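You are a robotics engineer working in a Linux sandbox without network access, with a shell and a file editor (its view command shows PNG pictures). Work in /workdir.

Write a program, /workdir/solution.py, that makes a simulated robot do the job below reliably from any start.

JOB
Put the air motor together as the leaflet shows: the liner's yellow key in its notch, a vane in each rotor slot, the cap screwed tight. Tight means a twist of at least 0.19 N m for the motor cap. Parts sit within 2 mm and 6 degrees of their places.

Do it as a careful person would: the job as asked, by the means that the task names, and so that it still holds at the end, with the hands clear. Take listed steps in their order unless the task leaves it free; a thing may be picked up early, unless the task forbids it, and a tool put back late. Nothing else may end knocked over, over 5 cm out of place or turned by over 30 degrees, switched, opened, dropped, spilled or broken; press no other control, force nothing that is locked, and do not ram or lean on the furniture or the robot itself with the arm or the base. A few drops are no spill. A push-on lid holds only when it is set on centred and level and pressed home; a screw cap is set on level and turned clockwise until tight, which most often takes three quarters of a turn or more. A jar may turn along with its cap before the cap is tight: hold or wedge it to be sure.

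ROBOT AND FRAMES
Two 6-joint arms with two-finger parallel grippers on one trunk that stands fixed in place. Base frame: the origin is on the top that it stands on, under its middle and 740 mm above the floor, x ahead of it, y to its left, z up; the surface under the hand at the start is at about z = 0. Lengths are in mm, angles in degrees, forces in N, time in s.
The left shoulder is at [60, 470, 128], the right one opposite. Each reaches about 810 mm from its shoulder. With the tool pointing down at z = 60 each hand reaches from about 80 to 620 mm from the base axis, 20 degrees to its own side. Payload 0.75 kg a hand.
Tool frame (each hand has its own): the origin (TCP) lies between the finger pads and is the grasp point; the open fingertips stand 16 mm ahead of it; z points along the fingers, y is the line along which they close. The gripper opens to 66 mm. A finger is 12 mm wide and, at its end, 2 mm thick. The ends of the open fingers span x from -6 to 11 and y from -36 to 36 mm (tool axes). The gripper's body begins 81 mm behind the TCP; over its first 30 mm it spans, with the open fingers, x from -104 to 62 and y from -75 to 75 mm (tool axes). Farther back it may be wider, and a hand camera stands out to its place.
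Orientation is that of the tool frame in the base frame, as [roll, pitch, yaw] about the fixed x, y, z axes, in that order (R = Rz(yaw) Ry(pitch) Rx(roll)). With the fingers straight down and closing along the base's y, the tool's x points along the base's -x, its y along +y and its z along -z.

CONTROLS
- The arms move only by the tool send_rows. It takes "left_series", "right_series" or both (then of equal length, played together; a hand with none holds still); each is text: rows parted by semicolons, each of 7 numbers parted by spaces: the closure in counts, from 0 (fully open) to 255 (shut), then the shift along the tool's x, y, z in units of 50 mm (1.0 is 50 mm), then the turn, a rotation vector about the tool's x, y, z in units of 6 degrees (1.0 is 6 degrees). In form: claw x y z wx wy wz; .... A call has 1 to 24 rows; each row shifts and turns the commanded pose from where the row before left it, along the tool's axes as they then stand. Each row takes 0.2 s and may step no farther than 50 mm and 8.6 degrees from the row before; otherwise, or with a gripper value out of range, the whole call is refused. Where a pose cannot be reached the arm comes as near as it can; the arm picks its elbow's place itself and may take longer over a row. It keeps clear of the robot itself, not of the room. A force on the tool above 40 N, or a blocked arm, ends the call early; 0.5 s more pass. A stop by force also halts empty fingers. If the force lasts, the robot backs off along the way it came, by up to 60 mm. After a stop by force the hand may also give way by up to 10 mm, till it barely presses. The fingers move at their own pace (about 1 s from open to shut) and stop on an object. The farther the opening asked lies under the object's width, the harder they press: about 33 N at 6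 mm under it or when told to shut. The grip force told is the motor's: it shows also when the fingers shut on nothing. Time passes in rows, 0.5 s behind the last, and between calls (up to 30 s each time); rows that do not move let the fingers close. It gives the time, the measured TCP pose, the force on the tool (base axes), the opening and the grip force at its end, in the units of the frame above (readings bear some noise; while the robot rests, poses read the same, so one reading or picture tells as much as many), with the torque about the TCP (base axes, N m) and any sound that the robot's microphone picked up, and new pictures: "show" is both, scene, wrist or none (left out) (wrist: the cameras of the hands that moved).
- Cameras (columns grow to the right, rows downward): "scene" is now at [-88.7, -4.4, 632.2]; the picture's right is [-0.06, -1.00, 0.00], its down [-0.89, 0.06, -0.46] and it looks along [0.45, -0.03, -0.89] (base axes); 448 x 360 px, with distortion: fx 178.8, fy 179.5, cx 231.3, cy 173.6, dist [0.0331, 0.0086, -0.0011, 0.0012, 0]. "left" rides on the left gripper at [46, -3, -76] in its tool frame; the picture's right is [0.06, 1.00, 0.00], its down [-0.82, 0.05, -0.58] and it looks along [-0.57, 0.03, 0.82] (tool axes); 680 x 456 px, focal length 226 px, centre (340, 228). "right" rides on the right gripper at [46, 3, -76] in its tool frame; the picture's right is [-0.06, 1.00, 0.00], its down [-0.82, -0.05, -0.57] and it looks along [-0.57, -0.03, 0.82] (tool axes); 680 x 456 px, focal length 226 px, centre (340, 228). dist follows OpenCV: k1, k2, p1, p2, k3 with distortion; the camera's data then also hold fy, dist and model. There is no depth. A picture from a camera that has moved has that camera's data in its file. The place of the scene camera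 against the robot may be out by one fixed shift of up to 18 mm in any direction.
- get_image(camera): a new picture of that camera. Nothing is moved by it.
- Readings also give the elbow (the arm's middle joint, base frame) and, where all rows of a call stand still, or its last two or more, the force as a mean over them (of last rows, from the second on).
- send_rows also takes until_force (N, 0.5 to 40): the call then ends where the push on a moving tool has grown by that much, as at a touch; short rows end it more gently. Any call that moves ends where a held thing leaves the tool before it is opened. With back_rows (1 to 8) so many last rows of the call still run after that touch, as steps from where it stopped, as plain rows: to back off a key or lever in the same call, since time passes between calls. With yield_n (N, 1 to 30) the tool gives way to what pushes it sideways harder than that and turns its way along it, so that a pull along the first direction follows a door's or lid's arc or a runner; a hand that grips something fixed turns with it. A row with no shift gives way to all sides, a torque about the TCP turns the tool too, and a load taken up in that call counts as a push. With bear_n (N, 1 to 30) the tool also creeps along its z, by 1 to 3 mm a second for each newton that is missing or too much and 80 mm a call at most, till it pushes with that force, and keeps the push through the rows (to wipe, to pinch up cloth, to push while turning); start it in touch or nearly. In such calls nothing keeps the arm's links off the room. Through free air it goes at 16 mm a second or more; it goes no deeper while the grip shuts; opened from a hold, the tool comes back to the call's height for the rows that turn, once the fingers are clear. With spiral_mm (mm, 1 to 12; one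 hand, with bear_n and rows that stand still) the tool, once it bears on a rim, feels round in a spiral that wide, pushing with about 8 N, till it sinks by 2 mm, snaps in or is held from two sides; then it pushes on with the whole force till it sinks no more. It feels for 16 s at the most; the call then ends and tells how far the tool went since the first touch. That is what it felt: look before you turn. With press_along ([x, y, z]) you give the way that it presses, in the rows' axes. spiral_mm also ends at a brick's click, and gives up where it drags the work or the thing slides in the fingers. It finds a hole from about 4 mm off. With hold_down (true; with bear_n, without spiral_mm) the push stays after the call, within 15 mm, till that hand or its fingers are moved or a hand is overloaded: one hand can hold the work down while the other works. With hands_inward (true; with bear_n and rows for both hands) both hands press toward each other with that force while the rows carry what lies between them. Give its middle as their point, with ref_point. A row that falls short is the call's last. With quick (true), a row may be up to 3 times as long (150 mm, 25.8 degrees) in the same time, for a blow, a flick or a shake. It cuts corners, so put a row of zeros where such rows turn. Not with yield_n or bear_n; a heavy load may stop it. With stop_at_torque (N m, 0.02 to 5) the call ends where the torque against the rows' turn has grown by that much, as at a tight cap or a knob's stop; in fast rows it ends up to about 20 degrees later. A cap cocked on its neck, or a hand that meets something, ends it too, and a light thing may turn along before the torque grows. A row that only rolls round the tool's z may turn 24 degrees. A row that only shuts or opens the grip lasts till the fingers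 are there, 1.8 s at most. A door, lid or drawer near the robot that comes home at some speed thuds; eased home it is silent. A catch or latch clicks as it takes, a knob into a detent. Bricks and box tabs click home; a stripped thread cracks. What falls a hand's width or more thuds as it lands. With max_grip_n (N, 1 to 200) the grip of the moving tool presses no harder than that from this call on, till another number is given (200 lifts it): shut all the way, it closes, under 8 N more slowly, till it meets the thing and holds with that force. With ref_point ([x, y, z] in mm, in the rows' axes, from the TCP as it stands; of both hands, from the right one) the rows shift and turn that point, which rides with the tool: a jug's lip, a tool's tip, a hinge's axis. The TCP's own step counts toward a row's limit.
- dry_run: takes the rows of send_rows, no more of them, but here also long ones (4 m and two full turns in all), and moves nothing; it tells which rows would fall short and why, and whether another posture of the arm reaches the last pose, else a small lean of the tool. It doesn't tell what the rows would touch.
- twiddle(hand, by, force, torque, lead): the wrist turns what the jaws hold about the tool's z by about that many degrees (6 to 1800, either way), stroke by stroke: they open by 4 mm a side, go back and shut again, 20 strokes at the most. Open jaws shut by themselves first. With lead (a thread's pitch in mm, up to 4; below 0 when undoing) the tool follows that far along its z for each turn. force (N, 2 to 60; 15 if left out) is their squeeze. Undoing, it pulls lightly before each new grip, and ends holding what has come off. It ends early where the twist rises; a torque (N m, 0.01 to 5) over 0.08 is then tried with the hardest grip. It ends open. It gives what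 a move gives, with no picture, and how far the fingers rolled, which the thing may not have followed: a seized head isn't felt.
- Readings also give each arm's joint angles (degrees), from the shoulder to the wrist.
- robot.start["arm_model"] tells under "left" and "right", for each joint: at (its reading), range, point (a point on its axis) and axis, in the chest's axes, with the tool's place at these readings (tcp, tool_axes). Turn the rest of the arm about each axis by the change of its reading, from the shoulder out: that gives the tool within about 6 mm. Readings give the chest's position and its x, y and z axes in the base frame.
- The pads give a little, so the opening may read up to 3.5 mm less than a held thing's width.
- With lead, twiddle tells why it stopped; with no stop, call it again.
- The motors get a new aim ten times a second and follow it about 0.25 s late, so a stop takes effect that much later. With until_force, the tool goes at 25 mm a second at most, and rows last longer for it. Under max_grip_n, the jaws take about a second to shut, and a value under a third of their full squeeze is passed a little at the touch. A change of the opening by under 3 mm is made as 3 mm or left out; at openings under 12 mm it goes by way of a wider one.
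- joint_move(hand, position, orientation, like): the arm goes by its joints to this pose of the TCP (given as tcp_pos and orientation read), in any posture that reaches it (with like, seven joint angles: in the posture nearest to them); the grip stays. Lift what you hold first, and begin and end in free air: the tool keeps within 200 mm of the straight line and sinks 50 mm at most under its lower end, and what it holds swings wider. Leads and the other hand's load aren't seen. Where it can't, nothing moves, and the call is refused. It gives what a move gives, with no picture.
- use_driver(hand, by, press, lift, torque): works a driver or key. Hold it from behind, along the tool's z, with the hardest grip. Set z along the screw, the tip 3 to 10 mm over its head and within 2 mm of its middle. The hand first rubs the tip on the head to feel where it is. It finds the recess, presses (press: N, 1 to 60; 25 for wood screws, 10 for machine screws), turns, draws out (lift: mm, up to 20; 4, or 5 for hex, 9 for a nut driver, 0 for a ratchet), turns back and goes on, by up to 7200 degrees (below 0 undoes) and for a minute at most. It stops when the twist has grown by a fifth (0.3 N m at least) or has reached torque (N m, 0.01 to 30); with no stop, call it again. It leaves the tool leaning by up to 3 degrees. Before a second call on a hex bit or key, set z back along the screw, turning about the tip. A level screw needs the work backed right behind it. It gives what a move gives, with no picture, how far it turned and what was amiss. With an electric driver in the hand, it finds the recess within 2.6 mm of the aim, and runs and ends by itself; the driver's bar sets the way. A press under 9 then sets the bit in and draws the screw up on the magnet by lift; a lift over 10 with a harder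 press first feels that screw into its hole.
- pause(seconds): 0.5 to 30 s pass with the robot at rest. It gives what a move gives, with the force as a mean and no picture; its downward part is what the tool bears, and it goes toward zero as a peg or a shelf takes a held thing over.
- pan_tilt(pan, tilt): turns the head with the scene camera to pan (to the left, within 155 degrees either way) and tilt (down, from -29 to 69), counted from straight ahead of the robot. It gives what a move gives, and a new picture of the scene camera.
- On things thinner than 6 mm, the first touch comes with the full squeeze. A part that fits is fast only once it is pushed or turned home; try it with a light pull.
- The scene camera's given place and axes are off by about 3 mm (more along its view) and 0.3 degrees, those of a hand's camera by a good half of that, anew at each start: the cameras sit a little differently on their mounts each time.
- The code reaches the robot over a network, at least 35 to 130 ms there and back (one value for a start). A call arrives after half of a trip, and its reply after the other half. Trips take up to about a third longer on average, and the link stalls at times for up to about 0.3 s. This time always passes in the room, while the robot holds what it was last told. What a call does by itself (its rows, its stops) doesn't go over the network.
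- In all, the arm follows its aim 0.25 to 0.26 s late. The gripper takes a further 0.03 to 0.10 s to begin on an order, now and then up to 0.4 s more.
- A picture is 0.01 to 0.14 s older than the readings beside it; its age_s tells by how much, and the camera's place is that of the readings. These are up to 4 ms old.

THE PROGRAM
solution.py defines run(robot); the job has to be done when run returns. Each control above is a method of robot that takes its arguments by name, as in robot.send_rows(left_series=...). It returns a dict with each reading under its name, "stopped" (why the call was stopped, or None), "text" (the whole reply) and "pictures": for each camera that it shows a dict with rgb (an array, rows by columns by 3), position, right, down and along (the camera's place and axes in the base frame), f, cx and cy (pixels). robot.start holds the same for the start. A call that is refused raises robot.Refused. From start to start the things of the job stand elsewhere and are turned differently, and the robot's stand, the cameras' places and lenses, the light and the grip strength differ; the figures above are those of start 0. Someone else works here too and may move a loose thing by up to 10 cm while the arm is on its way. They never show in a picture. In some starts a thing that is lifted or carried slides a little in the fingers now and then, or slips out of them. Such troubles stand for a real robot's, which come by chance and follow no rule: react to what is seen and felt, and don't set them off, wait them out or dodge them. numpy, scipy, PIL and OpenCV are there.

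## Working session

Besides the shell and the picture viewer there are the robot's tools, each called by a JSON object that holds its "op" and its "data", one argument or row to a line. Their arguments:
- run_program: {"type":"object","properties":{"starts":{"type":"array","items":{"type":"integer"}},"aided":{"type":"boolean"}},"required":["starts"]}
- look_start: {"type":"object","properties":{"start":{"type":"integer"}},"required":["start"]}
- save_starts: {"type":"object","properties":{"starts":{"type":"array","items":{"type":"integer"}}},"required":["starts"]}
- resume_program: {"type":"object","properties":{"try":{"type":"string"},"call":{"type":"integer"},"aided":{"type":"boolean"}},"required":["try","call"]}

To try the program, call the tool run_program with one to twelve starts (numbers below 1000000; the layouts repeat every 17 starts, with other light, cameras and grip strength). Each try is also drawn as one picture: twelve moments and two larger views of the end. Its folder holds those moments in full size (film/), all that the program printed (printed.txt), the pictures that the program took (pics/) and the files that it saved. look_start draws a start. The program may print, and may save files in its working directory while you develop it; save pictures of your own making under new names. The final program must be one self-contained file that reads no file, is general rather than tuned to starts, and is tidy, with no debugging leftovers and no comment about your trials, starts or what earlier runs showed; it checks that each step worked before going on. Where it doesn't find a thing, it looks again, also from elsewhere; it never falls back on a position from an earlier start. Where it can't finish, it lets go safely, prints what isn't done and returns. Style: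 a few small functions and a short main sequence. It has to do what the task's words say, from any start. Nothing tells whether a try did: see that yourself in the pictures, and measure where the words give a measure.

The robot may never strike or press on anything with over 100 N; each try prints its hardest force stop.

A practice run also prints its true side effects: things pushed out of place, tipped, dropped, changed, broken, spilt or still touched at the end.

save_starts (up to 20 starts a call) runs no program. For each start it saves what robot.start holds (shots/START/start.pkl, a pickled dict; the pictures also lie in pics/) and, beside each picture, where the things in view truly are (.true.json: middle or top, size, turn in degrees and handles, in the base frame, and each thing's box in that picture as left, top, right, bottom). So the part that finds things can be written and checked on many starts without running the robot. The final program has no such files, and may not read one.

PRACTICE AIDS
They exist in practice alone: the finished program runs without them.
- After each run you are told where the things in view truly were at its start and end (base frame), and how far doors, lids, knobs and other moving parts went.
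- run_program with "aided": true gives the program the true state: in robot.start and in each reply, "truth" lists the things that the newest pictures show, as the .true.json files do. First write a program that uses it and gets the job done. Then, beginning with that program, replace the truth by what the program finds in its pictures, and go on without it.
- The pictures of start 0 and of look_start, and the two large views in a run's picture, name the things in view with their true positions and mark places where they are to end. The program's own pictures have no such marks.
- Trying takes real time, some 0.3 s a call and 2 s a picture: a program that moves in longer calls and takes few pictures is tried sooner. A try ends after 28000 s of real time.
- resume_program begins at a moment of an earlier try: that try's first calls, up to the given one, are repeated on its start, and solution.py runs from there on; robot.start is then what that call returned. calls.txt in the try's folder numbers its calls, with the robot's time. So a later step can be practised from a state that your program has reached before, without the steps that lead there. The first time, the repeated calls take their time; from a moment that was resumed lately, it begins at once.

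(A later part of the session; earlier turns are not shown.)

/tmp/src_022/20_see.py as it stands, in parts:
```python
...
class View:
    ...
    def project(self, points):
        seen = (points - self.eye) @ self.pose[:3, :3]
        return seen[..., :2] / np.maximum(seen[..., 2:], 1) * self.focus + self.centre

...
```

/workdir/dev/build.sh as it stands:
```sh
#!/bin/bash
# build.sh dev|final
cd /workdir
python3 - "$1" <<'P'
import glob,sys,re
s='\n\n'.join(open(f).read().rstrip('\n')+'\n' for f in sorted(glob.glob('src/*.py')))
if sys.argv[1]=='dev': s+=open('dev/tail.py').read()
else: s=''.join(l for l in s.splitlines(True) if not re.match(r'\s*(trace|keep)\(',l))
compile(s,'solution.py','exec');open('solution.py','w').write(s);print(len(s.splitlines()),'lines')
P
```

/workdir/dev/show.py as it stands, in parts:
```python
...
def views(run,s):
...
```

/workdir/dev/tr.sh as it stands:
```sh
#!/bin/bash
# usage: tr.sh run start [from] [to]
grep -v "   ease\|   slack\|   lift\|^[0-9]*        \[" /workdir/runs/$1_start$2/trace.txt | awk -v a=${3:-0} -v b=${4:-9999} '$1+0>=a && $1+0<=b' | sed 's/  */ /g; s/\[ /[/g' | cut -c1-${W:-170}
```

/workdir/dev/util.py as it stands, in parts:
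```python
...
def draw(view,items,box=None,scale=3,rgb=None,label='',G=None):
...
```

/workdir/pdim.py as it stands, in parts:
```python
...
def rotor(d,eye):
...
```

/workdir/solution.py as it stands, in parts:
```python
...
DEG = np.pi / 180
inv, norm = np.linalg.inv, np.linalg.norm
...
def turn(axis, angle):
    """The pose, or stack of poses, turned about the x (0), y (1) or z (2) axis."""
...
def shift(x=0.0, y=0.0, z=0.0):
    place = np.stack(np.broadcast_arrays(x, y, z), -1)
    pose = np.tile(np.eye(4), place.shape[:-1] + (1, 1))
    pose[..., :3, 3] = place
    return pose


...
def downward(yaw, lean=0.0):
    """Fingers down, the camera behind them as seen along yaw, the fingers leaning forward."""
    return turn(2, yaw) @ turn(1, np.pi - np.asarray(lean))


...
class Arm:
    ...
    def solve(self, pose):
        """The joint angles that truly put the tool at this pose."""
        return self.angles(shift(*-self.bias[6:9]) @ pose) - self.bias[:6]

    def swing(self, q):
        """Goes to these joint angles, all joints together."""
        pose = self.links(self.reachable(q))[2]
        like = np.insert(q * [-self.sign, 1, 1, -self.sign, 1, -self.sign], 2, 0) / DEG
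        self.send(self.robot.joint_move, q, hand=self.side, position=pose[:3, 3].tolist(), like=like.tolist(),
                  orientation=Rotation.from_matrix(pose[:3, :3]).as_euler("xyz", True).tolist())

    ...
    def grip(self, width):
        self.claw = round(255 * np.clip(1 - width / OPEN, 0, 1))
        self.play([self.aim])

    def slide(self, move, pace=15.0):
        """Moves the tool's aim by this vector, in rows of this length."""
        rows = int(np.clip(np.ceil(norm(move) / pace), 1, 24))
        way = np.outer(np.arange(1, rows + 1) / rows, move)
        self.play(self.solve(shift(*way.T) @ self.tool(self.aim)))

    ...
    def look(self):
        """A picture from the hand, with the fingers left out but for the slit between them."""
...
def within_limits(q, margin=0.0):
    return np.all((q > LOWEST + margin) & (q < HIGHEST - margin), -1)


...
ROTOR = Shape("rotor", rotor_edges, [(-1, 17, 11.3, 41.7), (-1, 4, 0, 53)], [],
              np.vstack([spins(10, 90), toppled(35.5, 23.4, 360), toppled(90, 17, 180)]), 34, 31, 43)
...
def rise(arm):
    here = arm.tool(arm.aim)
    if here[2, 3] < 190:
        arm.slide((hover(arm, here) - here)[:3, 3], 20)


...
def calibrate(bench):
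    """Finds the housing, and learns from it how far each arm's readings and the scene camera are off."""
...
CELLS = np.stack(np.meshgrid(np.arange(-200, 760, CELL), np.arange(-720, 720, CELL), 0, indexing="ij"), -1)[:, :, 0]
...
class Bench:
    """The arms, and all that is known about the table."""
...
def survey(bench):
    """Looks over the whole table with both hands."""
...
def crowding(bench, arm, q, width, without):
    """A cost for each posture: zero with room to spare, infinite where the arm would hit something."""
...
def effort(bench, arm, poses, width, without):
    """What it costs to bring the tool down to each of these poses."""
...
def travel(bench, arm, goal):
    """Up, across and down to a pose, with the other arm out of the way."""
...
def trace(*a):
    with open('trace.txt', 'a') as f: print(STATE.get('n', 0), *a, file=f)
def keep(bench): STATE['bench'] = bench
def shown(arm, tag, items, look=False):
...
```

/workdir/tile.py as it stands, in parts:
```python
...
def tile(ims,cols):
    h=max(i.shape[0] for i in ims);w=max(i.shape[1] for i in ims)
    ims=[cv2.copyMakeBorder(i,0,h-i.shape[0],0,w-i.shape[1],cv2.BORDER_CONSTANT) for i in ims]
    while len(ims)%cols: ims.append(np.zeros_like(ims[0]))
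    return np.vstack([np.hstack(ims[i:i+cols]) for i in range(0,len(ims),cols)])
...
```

{"op": "run_program", "data": {
  "starts": [0,7,16,15],
  "aided": true
}}

```text
start 0: the program ran to its end; ended at 336 s after 295 calls; force stops 0; side effects: motor vane is still touched; picture: runs/023_start0/film.png
truly, at the start (base frame, mm): slotted rotor middle [211.0, 37.0, 27.0], turned -149.0 degrees; rotor vane middle [266.0, 253.0, 21.0], turned -17.0 degrees; rotor vane middle [256.0, 219.0, 21.0], turned -17.0 degrees; rotor vane middle [246.0, 184.0, 21.0], turned -17.0 degrees; rotor vane middle [235.0, 150.0, 21.0], turned -17.0 degrees; cylinder liner middle [414.0, -102.0, 17.0], turned 23.0 degrees; brass end plate middle [405.0, -232.0, 5.0], turned 168.0 degrees; motor cap middle [252.0, -175.0, 22.0], turned 152.0 degrees; vane block middle [261.0, 234.0, 8.0], turned -107.0 degrees; leaflet middle [602.0, -15.0, 133.0], turned -88.0 degrees
truly, at the end (base frame, mm): slotted rotor middle [345.0, -50.0, 79.0], turned 171.0 degrees; rotor vane middle [347.0, -38.0, 98.0], turned -101.0 degrees; rotor vane middle [360.0, -52.0, 79.0], turned -10.0 degrees; cylinder liner middle [344.0, -50.0, 79.0], turned -89.0 degrees; brass end plate middle [405.0, -232.0, 5.0], turned 168.0 degrees; motor cap middle [252.0, -175.0, 22.0], turned 152.0 degrees; leaflet middle [602.0, -15.0, 133.0], turned -88.0 degrees; vane block middle [261.0, 235.0, 8.0], turned -106.0 degrees
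Trouble: the vane can't be put down as it is held.
Trouble: the left arm can't reach that far.
Trouble: the left arm can't reach that far.
Trouble: the left arm can't reach that far.
Trouble: the left arm can't reach that far.
Trouble: the left arm can't reach that far.
Trouble: the left arm can't reach that far.
Trouble: the left arm can't reach that far.
Not done: fit the vane, fit the vane, fit the vane, fit the end plate, fit the cap, screw the cap tight.

start 7: the program ran to its end; ended at 241 s after 173 calls; force stops 0; side effects: none; picture: runs/023_start7/film.png
truly, at the start (base frame, mm): slotted rotor middle [404.0, 225.0, 27.0], turned 55.0 degrees; rotor vane middle [233.0, 177.0, 21.0], turned 9.0 degrees; rotor vane middle [239.0, 142.0, 21.0], turned 9.0 degrees; rotor vane middle [245.0, 106.0, 21.0], turned 9.0 degrees; rotor vane middle [250.0, 70.0, 21.0], turned 9.0 degrees; cylinder liner middle [384.0, -173.0, 17.0], turned 119.0 degrees; brass end plate middle [306.0, -349.0, 5.0], turned 13.0 degrees; motor cap middle [264.0, -50.0, 22.0], turned -98.0 degrees; vane block middle [237.0, 157.0, 8.0], turned -81.0 degrees; leaflet middle [623.0, -127.0, 133.0], turned -73.0 degrees
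truly, at the end (base frame, mm): slotted rotor middle [447.0, 278.0, 17.0], turned 140.0 degrees; rotor vane middle [233.0, 177.0, 21.0], turned 9.0 degrees; rotor vane middle [239.0, 142.0, 21.0], turned 9.0 degrees; cylinder liner middle [384.0, -173.0, 17.0], turned 119.0 degrees; brass end plate middle [306.0, -349.0, 5.0], turned 13.0 degrees; motor cap middle [264.0, -50.0, 22.0], turned -98.0 degrees; vane block middle [237.0, 157.0, 8.0], turned -81.0 degrees
Trouble: the rotor is not where it was.
Trouble: the rotor is not where it was.
Trouble: the rotor was not found.
Trouble: the rotor was not found.
Trouble: the rotor was not found.
Trouble: the rotor was not found.
Not done: fit the rotor, fit the liner, fit the vane, fit the vane, fit the vane, fit the vane, fit the end plate, fit the cap, screw the cap tight.

start 16: the program ran to its end; ended at 254 s after 168 calls; force stops 0; side effects: none; picture: runs/023_start16/film.png
truly, at the start (base frame, mm): slotted rotor middle [385.0, -35.0, 17.0], turned -88.0 degrees; rotor vane middle [336.0, 177.0, 21.0], turned -24.0 degrees; rotor vane middle [321.0, 144.0, 21.0], turned -24.0 degrees; rotor vane middle [307.0, 111.0, 21.0], turned -24.0 degrees; rotor vane middle [292.0, 78.0, 21.0], turned -24.0 degrees; cylinder liner middle [282.0, -226.0, 17.0], turned -107.0 degrees; brass end plate middle [169.0, -65.0, 5.0], turned -60.0 degrees; motor cap middle [298.0, -349.0, 22.0], turned 172.0 degrees; vane block middle [328.0, 159.0, 8.0], turned -114.0 degrees; leaflet middle [559.0, -133.0, 133.0], turned -106.0 degrees; notebook middle [625.0, 380.0, 7.0], turned -84.0 degrees
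truly, at the end (base frame, mm): slotted rotor middle [385.0, -35.0, 17.0], turned -88.0 degrees; rotor vane middle [336.0, 177.0, 21.0], turned -24.0 degrees; rotor vane middle [307.0, 111.0, 21.0], turned -24.0 degrees; rotor vane middle [292.0, 78.0, 21.0], turned -24.0 degrees; cylinder liner middle [282.0, -226.0, 17.0], turned -107.0 degrees; brass end plate middle [169.0, -65.0, 5.0], turned -60.0 degrees; motor cap middle [298.0, -349.0, 22.0], turned 172.0 degrees; vane block middle [328.0, 159.0, 8.0], turned -114.0 degrees; notebook middle [625.0, 380.0, 7.0], turned -84.0 degrees; leaflet middle [559.0, -133.0, 133.0], turned -106.0 degrees
Trouble: the rotor is not where it was.
Trouble: the rotor is not where it was.
Trouble: the rotor was not found.
Trouble: the rotor was not found.
Trouble: the rotor was not found.
Trouble: the rotor was not found.
Not done: fit the rotor, fit the liner, fit the vane, fit the vane, fit the vane, fit the vane, fit the end plate, fit the cap, screw the cap tight.

start 15: the program ran to its end; ended at 150 s after 115 calls; force stops 0; side effects: none; picture: runs/023_start15/film.png
truly, at the start (base frame, mm): slotted rotor middle [316.0, 52.0, 27.0], turned 176.0 degrees; rotor vane middle [138.0, 178.0, 21.0], turned -26.0 degrees; rotor vane middle [122.0, 145.0, 21.0], turned -26.0 degrees; rotor vane middle [106.0, 113.0, 21.0], turned -26.0 degrees; cylinder liner middle [220.0, -241.0, 17.0], turned -12.0 degrees; brass end plate middle [307.0, -207.0, 5.0], turned -165.0 degrees; motor cap middle [229.0, -517.0, 22.0], turned 76.0 degrees; leaflet middle [504.0, -205.0, 133.0], turned -77.0 degrees; vane block middle [129.0, 160.0, 8.0], turned -116.0 degrees; notebook middle [575.0,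 380.0, 7.0], turned -84.0 degrees
truly, at the end (base frame, mm): slotted rotor middle [309.0, 45.0, 17.0], turned 162.0 degrees; rotor vane middle [138.0, 178.0, 21.0], turned -26.0 degrees; rotor vane middle [122.0, 145.0, 21.0], turned -26.0 degrees; rotor vane middle [106.0, 113.0, 21.0], turned -26.0 degrees; rotor vane middle [91.0, 81.0, 21.0], turned -26.0 degrees; cylinder liner middle [220.0, -241.0, 17.0], turned -12.0 degrees; brass end plate middle [307.0, -207.0, 5.0], turned -165.0 degrees; motor cap middle [229.0, -517.0, 22.0], turned 76.0 degrees; leaflet middle [504.0, -205.0, 133.0], turned -77.0 degrees; notebook middle [575.0, 380.0, 7.0], turned -84.0 degrees; vane block middle [129.0, 160.0, 8.0], turned -116.0 degrees; torch middle [615.0, -570.0, 22.0], turned -105.0 degrees
Trouble: the rotor can't be put down as it is held.
Trouble: the rotor can't be put down as it is held.
Trouble: the rotor can't be put down as it is held.
Trouble: the rotor can't be put down as it is held.
Trouble: the rotor can't be put down as it is held.
Trouble: the rotor can't be put down as it is held.
Not done: fit the rotor, fit the liner, fit the vane, fit the vane, fit the vane, fit the vane, fit the end plate, fit the cap, screw the cap tight.
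```

```bash
cd /workdir; dev/tr.sh 023 0 165 | head -50; echo; dev/tr.sh 023 7 | grep -v "still\|vanes\|pick_out [^r]" | head -30; echo; dev/tr.sh 023 16| grep -v "still\|vanes\|pick_out [^r]" | head -24; echo; dev/tr.sh 023 15 | grep -v "still\|vanes\|pick_out [^r]"| head -24
```

```text
165 in place [0.88 0.7 0.92]
165 plan vane 3.36 left lean 25 q [-76.38 5.16 126.57 39.17 37.14 -83.04]
169 block 0.97 [-1.02 -0.06 -1.1 -0.02 0. -0.01]
169 sight vane 0.93 [-0.08 0.28 -0.13 0.22 -0.14 0.36] tilt 0 T[235, 150, 21] y-17 t0 T[261, 234, 8] y-107 t0
169 plan vane 3.02 left lean 25 q [-76.75 5.42 126.55 39.53 37.44 -83.95]
176 block 0.96 [0.26 0.45 0.03 -0.02 -0. -0.08]
176 sight vane 0.94 [-0.18 -0.02 -0.08 0.08 -0.05 0.24] tilt 0 T[235, 150, 21] y-17 t0 T[261, 234, 8] y-107 t0
181 grip 1.9 32.9 [0.82 -0.48 -0.36 0.31 0.07 -0.38]
189 held vane 0.83 [-0.03 0.24 -0.13 -0.39 0.22 0.06] w 1.9 T[237, 150, 51] y-16 t1 T[261, 234, 8] y-107 t0
189 block 0.96 [0.19 0.05 0.37 0. -0. 0.21]
193 held vane 0.73 [-0.16 0.11 -0.77 -0.35 1.54 0.05] w 1.9 T[342, -42, 173] y-11 t1 T[261, 234, 8] y-107 t0
193 housing 0.82 [-0.22 -0.27 -0.03 0. -0. -0.06]
193 rotor 0.77 [-0.79 -0.04 0.11 -0. 0. -0.23]
199 held vane 0.7 [0.04 0.02 -0.23 -0.1 -0.36 0.02] w 1.9 T[356, -53, 116] y-11 t1 T[261, 234, 8] y-107 t0
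199 gate [1.5 -0.37 -0.8 -0.82 -0. -0.07] q [-70.72 43.07 46. 27.77 75.06 -60.28]
201 held vane 0.73 [-0.44 0.03 -0.88 -0.11 0.7 0.02] w 1.9 T[343, -43, 149] y-11 t3 T[261, 234, 8] y-107 t0
201 housing 0.84 [-0.06 0.25 -0.17 -0. -0. -0.04]
201 rotor 0.78 [-0.08 0.08 0.1 -0.01 -0. 0.17]
208 held vane 0.66 [0.04 -0.05 -0.3 0.05 -0.47 -0.02] w 1.9 T[357, -52, 112] y-11 t1 T[261, 234, 8] y-107 t0
208 gate [0.51 -0.91 1.67 -0.71 -0.13 0.2 ] q [-70.57 42.53 47.74 27.83 73.61 -60.54]
223 housing 0.86 [-0.25 0.12 -0.01 0. -0. -0.04]
223 rotor 0.81 [0.01 -0.21 0.02 0.01 0. 0.3 ]
223 done vane 0.78 height 2.5 T[360, -52, 79] y-10 t0 T[261, 234, 8] y-107 t0
226 in place [0.88 0.71 0.93]
226 plan vane 1.77 left lean 15 q [-56.21 -6.05 137.57 20.39 35.03 -49.48]
230 block 0.98 [0.99 0.28 0.49 -0. -0.02 0.08]
230 sight vane 0.89 [-0.95 0.07 -0.05 0.27 -0.05 0.31] tilt 0 T[267, 253, 21] y-17 t0 T[261, 234, 8] y-107 t0
230 plan vane 1.41 left lean 15 q [-56.42 -6. 137.41 20.8 35.47 -50.29]
237 block 0.97 [0.25 -0.07 0. -0. -0.02 0.04]
237 sight vane 0.92 [-0.16 -0.02 -0.03 -0.12 0.01 -0.02] tilt 0 T[267, 253, 21] y-17 t0 T[261, 234, 8] y-107 t0
242 grip 1.9 32.7 [-0. 1.15 -0.15 0.33 -0.13 0.18]
247 held vane 0.93 [-0.4 0.09 0.15 -0.33 -1.56 -0.12] w 1.9 T[268, 253, 46] y-16 t1 T[261, 235, 8] y-106 t0
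247 block 0.97 [0.1 1.48 0.2 0. -0.03 -0. ]
251 held vane 0.68 [0.05 0.29 0.14 -0.5 -0.7 0.04] w 1.9 T[330, -28, 172] y-100 t2 T[261, 235, 8] y-106 t0
251 housing 0.88 [0.29 0.24 0.02 -0. -0. 0.08]
251 rotor 0.78 [0.29 0.29 0.05 -0.01 0. 0.67]
258 held vane 0.66 [0.09 0.36 -0.1 -0.44 -1.17 0.04] w 1.9 T[345, -36, 112] y-100 t3 T[261, 235, 8] y-106 t0
258 gate [0.76 -2.34 2.08 0.08 -0.36 -0.05] q [-60.4 45.5 38.66 -3.28 85.27 39.88]
260 held vane 0.71 [-0.12 -0.18 0.01 -0.19 -0.51 0. ] w 1.9 T[329, -28, 172] y-100 t4 T[261, 235, 8] y-106 t0
260 housing 0.87 [-0.05 0.38 -0.08 0. -0. 0.06]
260 rotor 0.77 [0.09 0.05 0.07 -0. -0. 0.03]
266 held vane 0.65 [0.07 0.27 -0.16 -0.1 -0.84 0.02] w 1.9 T[345, -37, 112] y-100 t5 T[261, 235, 8] y-106 t0
266 gate [1.08 -2. 2. -0.32 -0.68 -0.12] q [-60.68 48.62 32.65 -2.65 89.79 38.95]
266 TROUBLE the vane can't be put down as it is held
271 TROUBLE the left arm can't reach that far
274 TROUBLE the left arm can't reach that far
280 TROUBLE the left arm can't reach that far
286 TROUBLE the left arm can't reach that far
287 TROUBLE the left arm can't reach that far
290 TROUBLE the left arm can't reach that far

50 [556. -612. 0.] -0.16 0.53
50 [412. 228. 0.] 0.44 0.17
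50 [524. -588. 0.] 0.01 0.26
50 pick_out rotor 0.44 [409. 228. 0.] 60 0
50 plan rotor 1.68 left lean 15 q [-31.56 13.53 109.88 -10.91 45.07 35.85]
54 sight rotor 0.07 [-2.04 3.31 17.12 -70.78 52.92 -10.85] tilt 88 T[447, 278, 17] y140 t90
54 TROUBLE the rotor is not where it was
83 [448. 276. 0.] 0.17 0.25
83 [556. -612. 0.] -0.16 0.53
83 [524. -588. 0.] 0.0 0.26
83 pick_out rotor 0.17 [481.74 257.26 17. ] 135 90
83 plan rotor 7.5 left lean 40 q [-17.52 12.59 126.81 -78.73 19.19 99.99]
87 sight rotor 0.42 [-53.66 8.83 -0.05 -6.56 63.83 -67.65] tilt 89 T[447, 278, 17] y140 t90
87 TROUBLE the rotor is not where it was
116 [452. 280. 0.] 0.18 0.25
116 [560. -616. 0.] -0.18 0.56
116 [524. -592. 0.] -0.0 0.28
116 pick_out rotor 0.15
116 TROUBLE the rotor was not found
135 [448. 276. 0.] 0.17 0.26
135 [556. -612. 0.] -0.16 0.53
135 pick_out rotor 0.15
135 TROUBLE the rotor was not found
154 [452. 280. 0.] 0.17 0.25
154 [556. -612. 0.] -0.16 0.53
154 [524. -588. 0.] 0.01 0.26
154 pick_out rotor 0.15
154 TROUBLE the rotor was not found
173 [556. -612. 0.] -0.16 0.53
173 [460. 280. 0.] 0.18 0.23

50 [652. -476. 0.] 0.11 0.56
50 [388. -28. 0.] 0.32 0.23
50 [540. -612. 0.] -0.13 0.49
50 pick_out rotor 0.32 [358.5 -37. 17. ] 90 90
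50 stopovers [7.05 7.52 8.23 7.27] [[132. 196. 0. 1.]
 [132. -220. 0. 1.]
 [312. 396. 0. 1.]
 [148. 76. 0. 1.]]
50 plan rotor 0.7 right lean 5 q [54.24 41.4 65.88 -5.31 72.72 57.05]
54 sight rotor 0.23 [-32.55 13.13 -15.28 69.49 56.2 -135.91] tilt 37 T[385, -35, 17] y-88 t90
54 TROUBLE the rotor is not where it was
80 [648. -472. 0.] -0.13 0.55
80 [388. -28. 0.] 0.28 0.25
80 [540. -620. 0.] -0.13 0.51
80 pick_out rotor 0.16 [358.5 -34. 17. ] 90 90
80 stopovers [7.05 7.35 7.38 7.27] [[132. 196. 0. 1.]
 [132. -220. 0. 1.]
 [312. 396. 0. 1.]
 [148. 76. 0. 1.]]
80 plan rotor 0.67 right lean 5 q [54.42 41.95 64.87 -5.31 73.19 57.21]
84 sight rotor 0.28 [-35.5 7.99 -14.68 61.52 67.75 -128.08] tilt 39 T[385, -35, 17] y-88 t90
84 TROUBLE the rotor is not where it was
111 [648. -472. 0.] -0.15 0.55
111 [388. -28. 0.] 0.3 0.24

50 [320. 48. 0.] 0.43 0.18
50 [252. -572. 0.] 0.23 0.14
50 [124. -628. 0.] 0.06 0.59
50 pick_out rotor 0.43 [317. 54. 0.] 0 0
50 plan rotor 1.08 right lean 10 q [64.65 45.64 54.73 -3.72 72.49 6.01]
54 sight rotor 0.46 [10.69 23.73 1.79 29.8 17.82 -89.21] tilt 31 T[316, 52, 27] y176 t0
54 plan rotor 1.08 right lean 16 q [63. 43.05 61.09 1.05 62.92 -12.38]
57 sight rotor 0.52 [-0.6 -1.01 0.04 -1.27 1.3 -1.35] tilt 30 T[316, 52, 27] y176 t0
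57 plan rotor 0.9 right lean 15 q [63.12 44.18 58.62 0.6 65.79 -12.19]
65 sight rotor 0.5 [1.57 -0.16 -0.16 -0.31 -1.4 -1.34] tilt 30 T[316, 52, 27] y176 t0
74 grip 33.3 31.7 [-0.71 -0.19 -3.14 -0.43 1.69 1.29]
87 held rotor 0.5 [21.23 -0.08 -2.32 -0.23 28.29 -1.02] w 33.3 T[315, 55, 63] y176 t1
87 TROUBLE the rotor can't be put down as it is held
91 TROUBLE the rotor can't be put down as it is held
91 TROUBLE the rotor can't be put down as it is held
91 TROUBLE the rotor can't be put down as it is held
91 TROUBLE the rotor can't be put down as it is held
91 TROUBLE the rotor can't be put down as it is held
94 held rotor 0.82 [1.8 0.53 -1.82 -0.64 1.66 0.2 ] w 33.3 T[330, 59, 89] y174 t27
115 end 167 robot 133
```

```bash
cd /workdir; cat > /tmp/t.py <<'E'
import sys;sys.path.insert(0,'dev')
from show import *
ims=[]
for s,ns in ((7,(54,87)),(16,(54,)),(15,(54,65,87))):
    H,V=views('023',s)
    for v in V:
        if v.n in ns:
            T=[t for t in v.truth if 'slotted' in t['name']][0];c=v.project(np.array(T['centre'],float))
            box=(int(np.clip(c[0]-75,0,530)),int(np.clip(c[1]-60,0,336)),150,120)
            ims.append(draw(v,[(s_,p,[]) for s_,p in v.items],box=box,scale=3,label=f'{s} {v.n} {v.name}'))
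cv2.imwrite('view/a.png',tile(ims,3))
E
python3 /tmp/t.py
```

```text
(no output)
```

View /workdir/view/a.png

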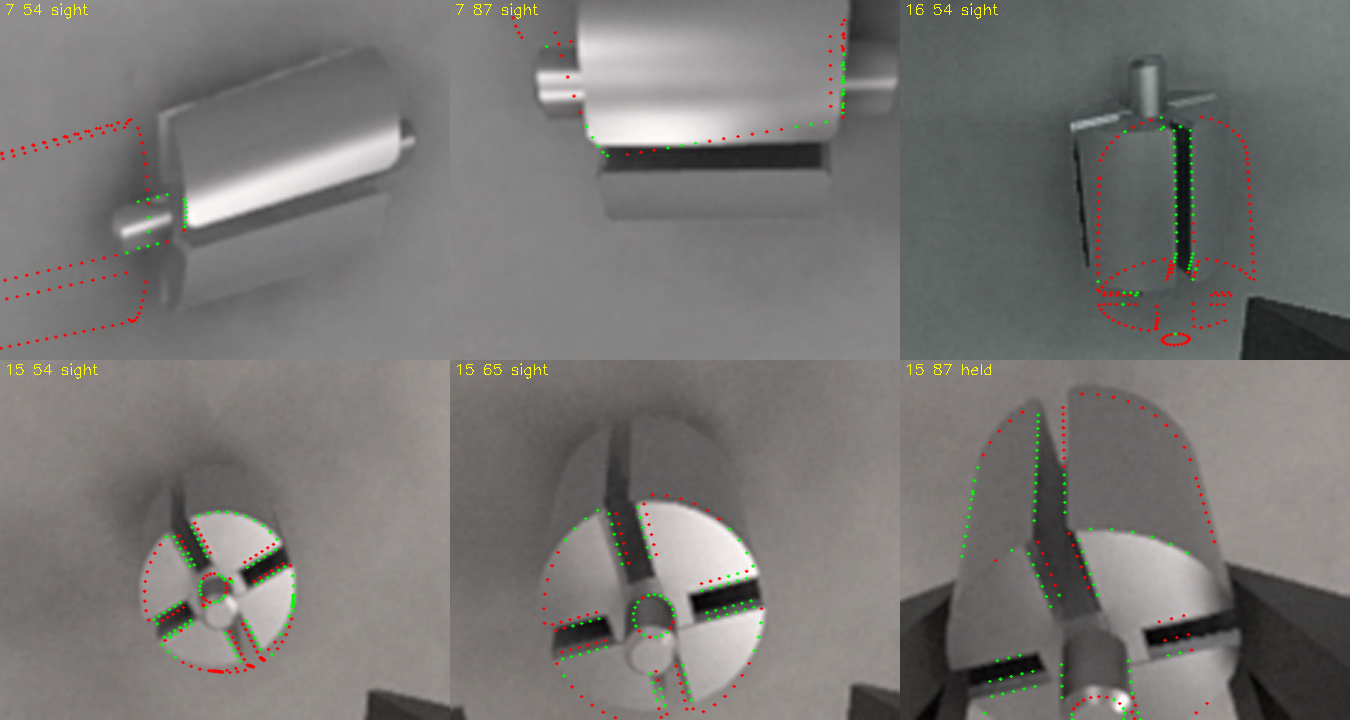

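```bash
cd /workdir; dev/build.sh dev; cp solution.py /tmp/dev.py; cat >> solution.py <<'E'

def rotor_truth(r):
    t=[t for t in r.get('truth',[]) if 'slotted' in t['name']]
    if t: STATE['T']=t[0]
    return STATE['T']
def _run(robot):
    bench=Bench(robot);keep(bench);rotor_truth(robot.start);calibrate(bench);survey(bench)
    rng=np.random.default_rng(int(STATE['T']['centre'][0]))
    for k in range(5):
        T=rotor_truth(robot.get_image(camera='scene'));c=np.array(T['centre'],float)
        bench.rotor.pose=None;bench.heights[norm(CELLS-c,axis=-1)<60]=0
        arm=min(bench.arms,key=lambda a:norm(a.shoulder[:2]-c[:2]))
        arm.grip(54)
        bearing=np.arctan2(*(c[:2]-arm.shoulder[:2])[::-1]);stretch=turn(2,bearing)@turn(1,-np.arange(0,45,5)*DEG)
        for j,(yaw,lean,dist) in enumerate(((0,0,170),(-120,20,80),(-60,25,80),(0,25,80),(60,25,80),(120,20,80),(45,0,65),(-30,0,35))):
            q=arm.solve(shift(*c[:2]+rng.normal(0,4,2),20)@stretch@downward(yaw*DEG,lean*DEG)@shift(z=-dist))
            q=q[within_limits(q)]
            if not len(q): continue
            q=q[np.isfinite(crowding(bench,arm,q,54,[]))]
            if not len(q): continue
            arm.swing(q[0]);arm.look();T=rotor_truth(arm.reading);c=np.array(T['centre'],float)
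            trace(k,j,shown(arm,f'r{k}_{j}',[(ROTOR,shift(*c))]))
        if k==4: break
        rise(arm);arm.grip(0)
        for attempt in range(60):
            a=rng.uniform(0,6.28);d=np.array([np.cos(a),np.sin(a),0]);side=np.array([-d[1],d[0],0])*rng.uniform(-10,10)*(T['tilt']>10)
            z=38 if T['tilt']<10 else 26
            way=shift(*(c*[1,1,0]+side+[0,0,z+16]+np.outer([-50,-20,0,30,70],d)).T)@downward(bearing)
            if np.isfinite(effort(bench,arm,way,30,[])).all():
                travel(bench,arm,way[0]);arm.slide(d*(42+(T['tilt']>10)*8),3);rise(arm);robot.pause(seconds=2);break
E
```

```text
1303 lines
```

{"op": "run_program", "data": {
  "starts": [18,20,22,29,33,25],
  "aided": true
}}

```text
start 18: the program ran to its end; ended at 256 s after 168 calls; force stops 0; side effects: none; picture: runs/024_start18/film.png
truly, at the start (base frame, mm): slotted rotor middle [151.0, 203.0, 27.0], turned -105.0 degrees; rotor vane middle [255.0, 269.0, 21.0], turned 11.0 degrees; rotor vane middle [261.0, 234.0, 21.0], turned 11.0 degrees; rotor vane middle [268.0, 199.0, 21.0], turned 11.0 degrees; rotor vane middle [275.0, 163.0, 21.0], turned 11.0 degrees; cylinder liner middle [277.0, -75.0, 17.0], turned 13.0 degrees; brass end plate middle [327.0, -176.0, 5.0], turned 75.0 degrees; motor cap middle [426.0, -55.0, 22.0], turned 71.0 degrees; vane block middle [258.0, 250.0, 8.0], turned -79.0 degrees; leaflet middle [654.0, 153.0, 133.0], turned -90.0 degrees
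truly, at the end (base frame, mm): slotted rotor middle [83.0, 243.0, 17.0], turned 140.0 degrees; cylinder liner middle [277.0, -75.0, 17.0], turned 13.0 degrees; brass end plate middle [327.0, -176.0, 5.0], turned 75.0 degrees; motor cap middle [426.0, -55.0, 22.0], turned 71.0 degrees; vane block middle [258.0, 250.0, 8.0], turned -79.0 degrees

start 20: the program ran to its end; ended at 263 s after 168 calls; force stops 0; side effects: none; picture: runs/024_start20/film.png
truly, at the start (base frame, mm): slotted rotor middle [165.0, 287.0, 27.0], turned -98.0 degrees; cylinder liner middle [423.0, 28.0, 17.0], turned 101.0 degrees; brass end plate middle [424.0, -190.0, 5.0], turned 179.0 degrees; motor cap middle [132.0, -346.0, 22.0], turned 150.0 degrees; vane block middle [272.0, 246.0, 8.0], turned -94.0 degrees; torch middle [665.0, -470.0, 22.0], turned -105.0 degrees; notebook middle [625.0, 480.0, 7.0], turned -84.0 degrees; leaflet middle [635.0, 95.0, 133.0], turned -86.0 degrees
truly, at the end (base frame, mm): slotted rotor middle [92.0, 288.0, 17.0], turned -63.0 degrees; rotor vane middle [271.0, 230.0, 21.0], turned -4.0 degrees; rotor vane middle [268.0, 194.0, 21.0], turned -4.0 degrees; cylinder liner middle [423.0, 28.0, 17.0], turned 101.0 degrees; brass end plate middle [424.0, -190.0, 5.0], turned 179.0 degrees; motor cap middle [132.0, -346.0, 22.0], turned 150.0 degrees; vane block middle [272.0, 246.0, 8.0], turned -94.0 degrees; torch middle [665.0, -470.0, 22.0], turned -105.0 degrees

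start 22: the program ran to its end; ended at 223 s after 147 calls; force stops 0; side effects: none; picture: runs/024_start22/film.png
truly, at the start (base frame, mm): slotted rotor middle [279.0, 244.0, 27.0], turned -103.0 degrees; rotor vane middle [185.0, 254.0, 21.0], turned 14.0 degrees; rotor vane middle [193.0, 219.0, 21.0], turned 14.0 degrees; rotor vane middle [202.0, 184.0, 21.0], turned 14.0 degrees; rotor vane middle [211.0, 149.0, 21.0], turned 14.0 degrees; cylinder liner middle [196.0, -361.0, 17.0], turned -84.0 degrees; brass end plate middle [179.0, -71.0, 5.0], turned -18.0 degrees; motor cap middle [30.0, 103.0, 22.0], turned 80.0 degrees; torch middle [565.0, -420.0, 22.0], turned -105.0 degrees; vane block middle [189.0, 235.0, 8.0], turned -76.0 degrees; notebook middle [525.0, 530.0, 7.0], turned -84.0 degrees; masking tape middle [565.0, -820.0, 13.0], turned -90.0 degrees
truly, at the end (base frame, mm): slotted rotor middle [323.0, 164.0, 17.0], turned -151.0 degrees; rotor vane middle [202.0, 184.0, 21.0], turned 14.0 degrees; rotor vane middle [211.0, 149.0, 21.0], turned 14.0 degrees; cylinder liner middle [196.0, -361.0, 17.0], turned -84.0 degrees; brass end plate middle [179.0, -71.0, 5.0], turned -18.0 degrees; motor cap middle [30.0, 103.0, 22.0], turned 80.0 degrees; vane block middle [189.0, 235.0, 8.0], turned -76.0 degrees; leaflet middle [499.0, 23.0, 133.0], turned -83.0 degrees; torch middle [565.0, -420.0, 22.0], turned -105.0 degrees; notebook middle [525.0, 530.0, 7.0], turned -84.0 degrees

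start 29: the program ran to its end; ended at 269 s after 168 calls; force stops 0; side effects: none; picture: runs/024_start29/film.png
truly, at the start (base frame, mm): slotted rotor middle [336.0, 315.0, 27.0], turned 17.0 degrees; cylinder liner middle [116.0, 36.0, 17.0], turned -154.0 degrees; brass end plate middle [115.0, -242.0, 5.0], turned 148.0 degrees; motor cap middle [337.0, -267.0, 22.0], turned -109.0 degrees; torch middle [615.0, -470.0, 22.0], turned -105.0 degrees; vane block middle [182.0, 291.0, 8.0], turned -95.0 degrees; notebook middle [575.0, 480.0, 7.0], turned -84.0 degrees
truly, at the end (base frame, mm): slotted rotor middle [327.0, 349.0, 17.0], turned -13.0 degrees; cylinder liner middle [116.0, 36.0, 17.0], turned -154.0 degrees; brass end plate middle [115.0, -242.0, 5.0], turned 148.0 degrees; motor cap middle [337.0, -267.0, 22.0], turned -109.0 degrees; vane block middle [182.0, 291.0, 8.0], turned -95.0 degrees; notebook middle [575.0, 480.0, 7.0], turned -84.0 degrees; leaflet middle [438.0, 18.0, 133.0], turned -97.0 degrees; torch middle [615.0, -470.0, 22.0], turned -105.0 degrees

start 33: the program ran to its end; ended at 218 s after 153 calls; force stops 0; side effects: motor rotor is still touched; picture: runs/024_start33/film.png
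truly, at the start (base frame, mm): slotted rotor middle [385.0, -35.0, 17.0], turned -88.0 degrees; rotor vane middle [336.0, 177.0, 21.0], turned -24.0 degrees; rotor vane middle [321.0, 144.0, 21.0], turned -24.0 degrees; rotor vane middle [307.0, 111.0, 21.0], turned -24.0 degrees; rotor vane middle [292.0, 78.0, 21.0], turned -24.0 degrees; cylinder liner middle [282.0, -226.0, 17.0], turned -107.0 degrees; brass end plate middle [169.0, -65.0, 5.0], turned -60.0 degrees; motor cap middle [298.0, -349.0, 22.0], turned 172.0 degrees; vane block middle [328.0, 159.0, 8.0], turned -114.0 degrees; leaflet middle [559.0, -133.0, 133.0], turned -106.0 degrees; notebook middle [625.0, 380.0, 7.0], turned -84.0 degrees
truly, at the end (base frame, mm): slotted rotor middle [394.0, -25.0, 17.0], turned -99.0 degrees; rotor vane middle [336.0, 177.0, 21.0], turned -24.0 degrees; rotor vane middle [307.0, 111.0, 21.0], turned -24.0 degrees; rotor vane middle [292.0, 78.0, 21.0], turned -24.0 degrees; cylinder liner middle [282.0, -226.0, 17.0], turned -107.0 degrees; brass end plate middle [169.0, -65.0, 5.0], turned -60.0 degrees; motor cap middle [298.0, -349.0, 22.0], turned 172.0 degrees; leaflet middle [559.0, -133.0, 133.0], turned -106.0 degrees; vane block middle [328.0, 159.0, 8.0], turned -114.0 degrees; notebook middle [625.0, 380.0, 7.0], turned -84.0 degrees

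start 25: the program ran to its end; ended at 272 s after 168 calls; force stops 0; side effects: none; picture: runs/024_start25/film.png
truly, at the start (base frame, mm): slotted rotor middle [198.0, 199.0, 27.0], turned 5.0 degrees; cylinder liner middle [90.0, -160.0, 17.0], turned 170.0 degrees; brass end plate middle [200.0, -147.0, 5.0], turned 72.0 degrees; motor cap middle [260.0, -247.0, 22.0], turned -165.0 degrees; torch middle [515.0, -470.0, 22.0], turned -105.0 degrees; notebook middle [475.0, 480.0, 7.0], turned -84.0 degrees; vane block middle [100.0, 260.0, 8.0], turned -101.0 degrees; leaflet middle [496.0, 31.0, 133.0], turned -94.0 degrees
truly, at the end (base frame, mm): slotted rotor middle [155.0, 209.0, 17.0], turned -119.0 degrees; rotor vane middle [104.0, 280.0, 21.0], turned -11.0 degrees; rotor vane middle [97.0, 244.0, 21.0], turned -11.0 degrees; rotor vane middle [90.0, 209.0, 21.0], turned -11.0 degrees; cylinder liner middle [90.0, -160.0, 17.0], turned 170.0 degrees; brass end plate middle [200.0, -147.0, 5.0], turned 72.0 degrees; motor cap middle [260.0, -247.0, 22.0], turned -165.0 degrees; vane block middle [100.0, 260.0, 8.0], turned -101.0 degrees; torch middle [515.0, -470.0, 22.0], turned -105.0 degrees; leaflet middle [496.0, 31.0, 133.0], turned -94.0 degrees; notebook middle [475.0, 480.0, 7.0], turned -84.0 degrees
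```

```bash
cd /workdir; cp /tmp/dev.py solution.py; cat > dev/rot.py <<'E'
from show import *
from collections import defaultdict
def sets():
    S=defaultdict(list)
    for s in (18,20,22,29,33,25):
        H,V=views('024',s)
        for v in V:
            v.T=[t for t in v.truth if 'slotted' in t['name']]
            if v.T: v.T=v.T[0];v.j=int(v.name[-1]);S[s,int(v.name[1])].append(v)
    return S
if __name__=='__main__':
    S=sets();rows=[]
    for k,V in S.items():
        print(k,[v.j for v in V],{(tuple(int(x) for x in v.T['centre']),int(v.T['yaw']),v.T['tilt']) for v in V})
        if k[1] in(1,3) and k[0]!=25:
            r=[]
            for v in V[:8]:
                c=v.project(np.array(v.T['centre'],float));x,y=int(np.clip(c[0]-55,0,570)),int(np.clip(c[1]-50,0,356))
                r.append(cv2.resize(v.rgb[y:y+100,x:x+110,::-1],None,fx=1.5,fy=1.5,interpolation=cv2.INTER_CUBIC))
            rows+=r+[r[0]*0]*(8-len(r))
    cv2.imwrite('view/a.png',tile(rows,8))
E
python3 dev/rot.py
```

```text
(18, 0) [0, 1, 2, 3, 4, 5, 6, 7] {((109, 189, 17), -72, 90), ((151, 203, 27), -105, 0)}
(18, 1) [0, 1, 2, 3, 4, 5, 6, 7] {((103, 183, 17), -75, 90)}
(18, 2) [0, 1, 2, 3, 4, 5, 6, 7] {((96, 212, 17), -78, 90)}
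(18, 3) [0, 1, 2, 3, 4, 5, 6, 7] {((87, 200, 17), -74, 90)}
(18, 4) [0, 1, 2, 3, 4, 5, 6, 7] {((83, 243, 17), 140, 90)}
(20, 0) [0, 1, 2, 3, 4, 5, 6, 7] {((165, 287, 27), -98, 0)}
(20, 1) [0, 1, 2, 3, 4, 5, 6, 7] {((129, 286, 17), -88, 90)}
(20, 2) [0, 1, 2, 3, 4, 5, 6, 7] {((111, 277, 17), -79, 90)}
(20, 3) [0, 1, 2, 3, 4, 5, 6, 7] {((99, 267, 17), -65, 90)}
(20, 4) [0, 1, 2, 3, 4, 5, 6, 7] {((92, 288, 17), -63, 90)}
(22, 0) [0, 1, 2, 3, 4, 5, 6, 7] {((279, 244, 27), -103, 0), ((323, 164, 17), -151, 90)}
(22, 1) [0, 1, 2, 3, 4, 5, 6, 7] {((323, 164, 17), -151, 90)}
(22, 2) [0, 1, 2, 3, 4, 5, 6, 7] {((323, 164, 17), -151, 90)}
(22, 3) [0, 1, 2, 3, 4, 5, 6, 7] {((323, 164, 17), -151, 90)}
(22, 4) [0, 1, 2, 3, 4, 5, 6, 7] {((323, 164, 17), -151, 90)}
(29, 0) [0, 1, 2, 3, 4, 5, 6, 7] {((336, 315, 27), 17, 0)}
(29, 1) [0, 1, 2, 3, 4, 5, 6, 7] {((347, 348, 17), -18, 90)}
(29, 2) [0, 1, 2, 3, 4, 5, 6, 7] {((329, 354, 17), -20, 90)}
(29, 3) [0, 1, 2, 3, 4, 5, 6, 7] {((339, 367, 17), -15, 90)}
(29, 4) [0, 1, 2, 3, 4, 5, 6, 7] {((327, 349, 17), -13, 90)}
(33, 0) [0, 1, 2, 3, 4, 5, 6, 7] {((385, -35, 17), -88, 90)}
(33, 1) [0, 1, 2, 3, 4, 5, 6, 7] {((385, -29, 17), -90, 90), ((389, -25, 17), -92, 90)}
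(33, 2) [0, 1, 2, 3, 4, 5, 6, 7] {((389, -27, 17), -92, 90), ((391, -25, 17), -93, 90)}
(33, 3) [0, 1, 2, 3, 4, 5, 6, 7] {((391, -27, 17), -93, 90), ((393, -23, 17), -98, 90)}
(33, 4) [0, 1, 2, 3, 4, 5, 6, 7] {((394, -25, 17), -99, 90), ((393, -25, 17), -98, 90)}
(25, 0) [0, 1, 2, 3, 4, 5, 6, 7] {((198, 199, 27), 5, 0)}
(25, 1) [0, 1, 2, 3, 4, 5, 6, 7] {((168, 215, 17), 61, 90)}
(25, 2) [0, 1, 2, 3, 4, 5, 6, 7] {((161, 199, 17), -116, 90)}
(25, 3) [0, 1, 2, 3, 4, 5, 6, 7] {((162, 225, 17), 60, 90)}
(25, 4) [0, 1, 2, 3, 4, 5, 6, 7] {((155, 209, 17), -119, 90)}
```

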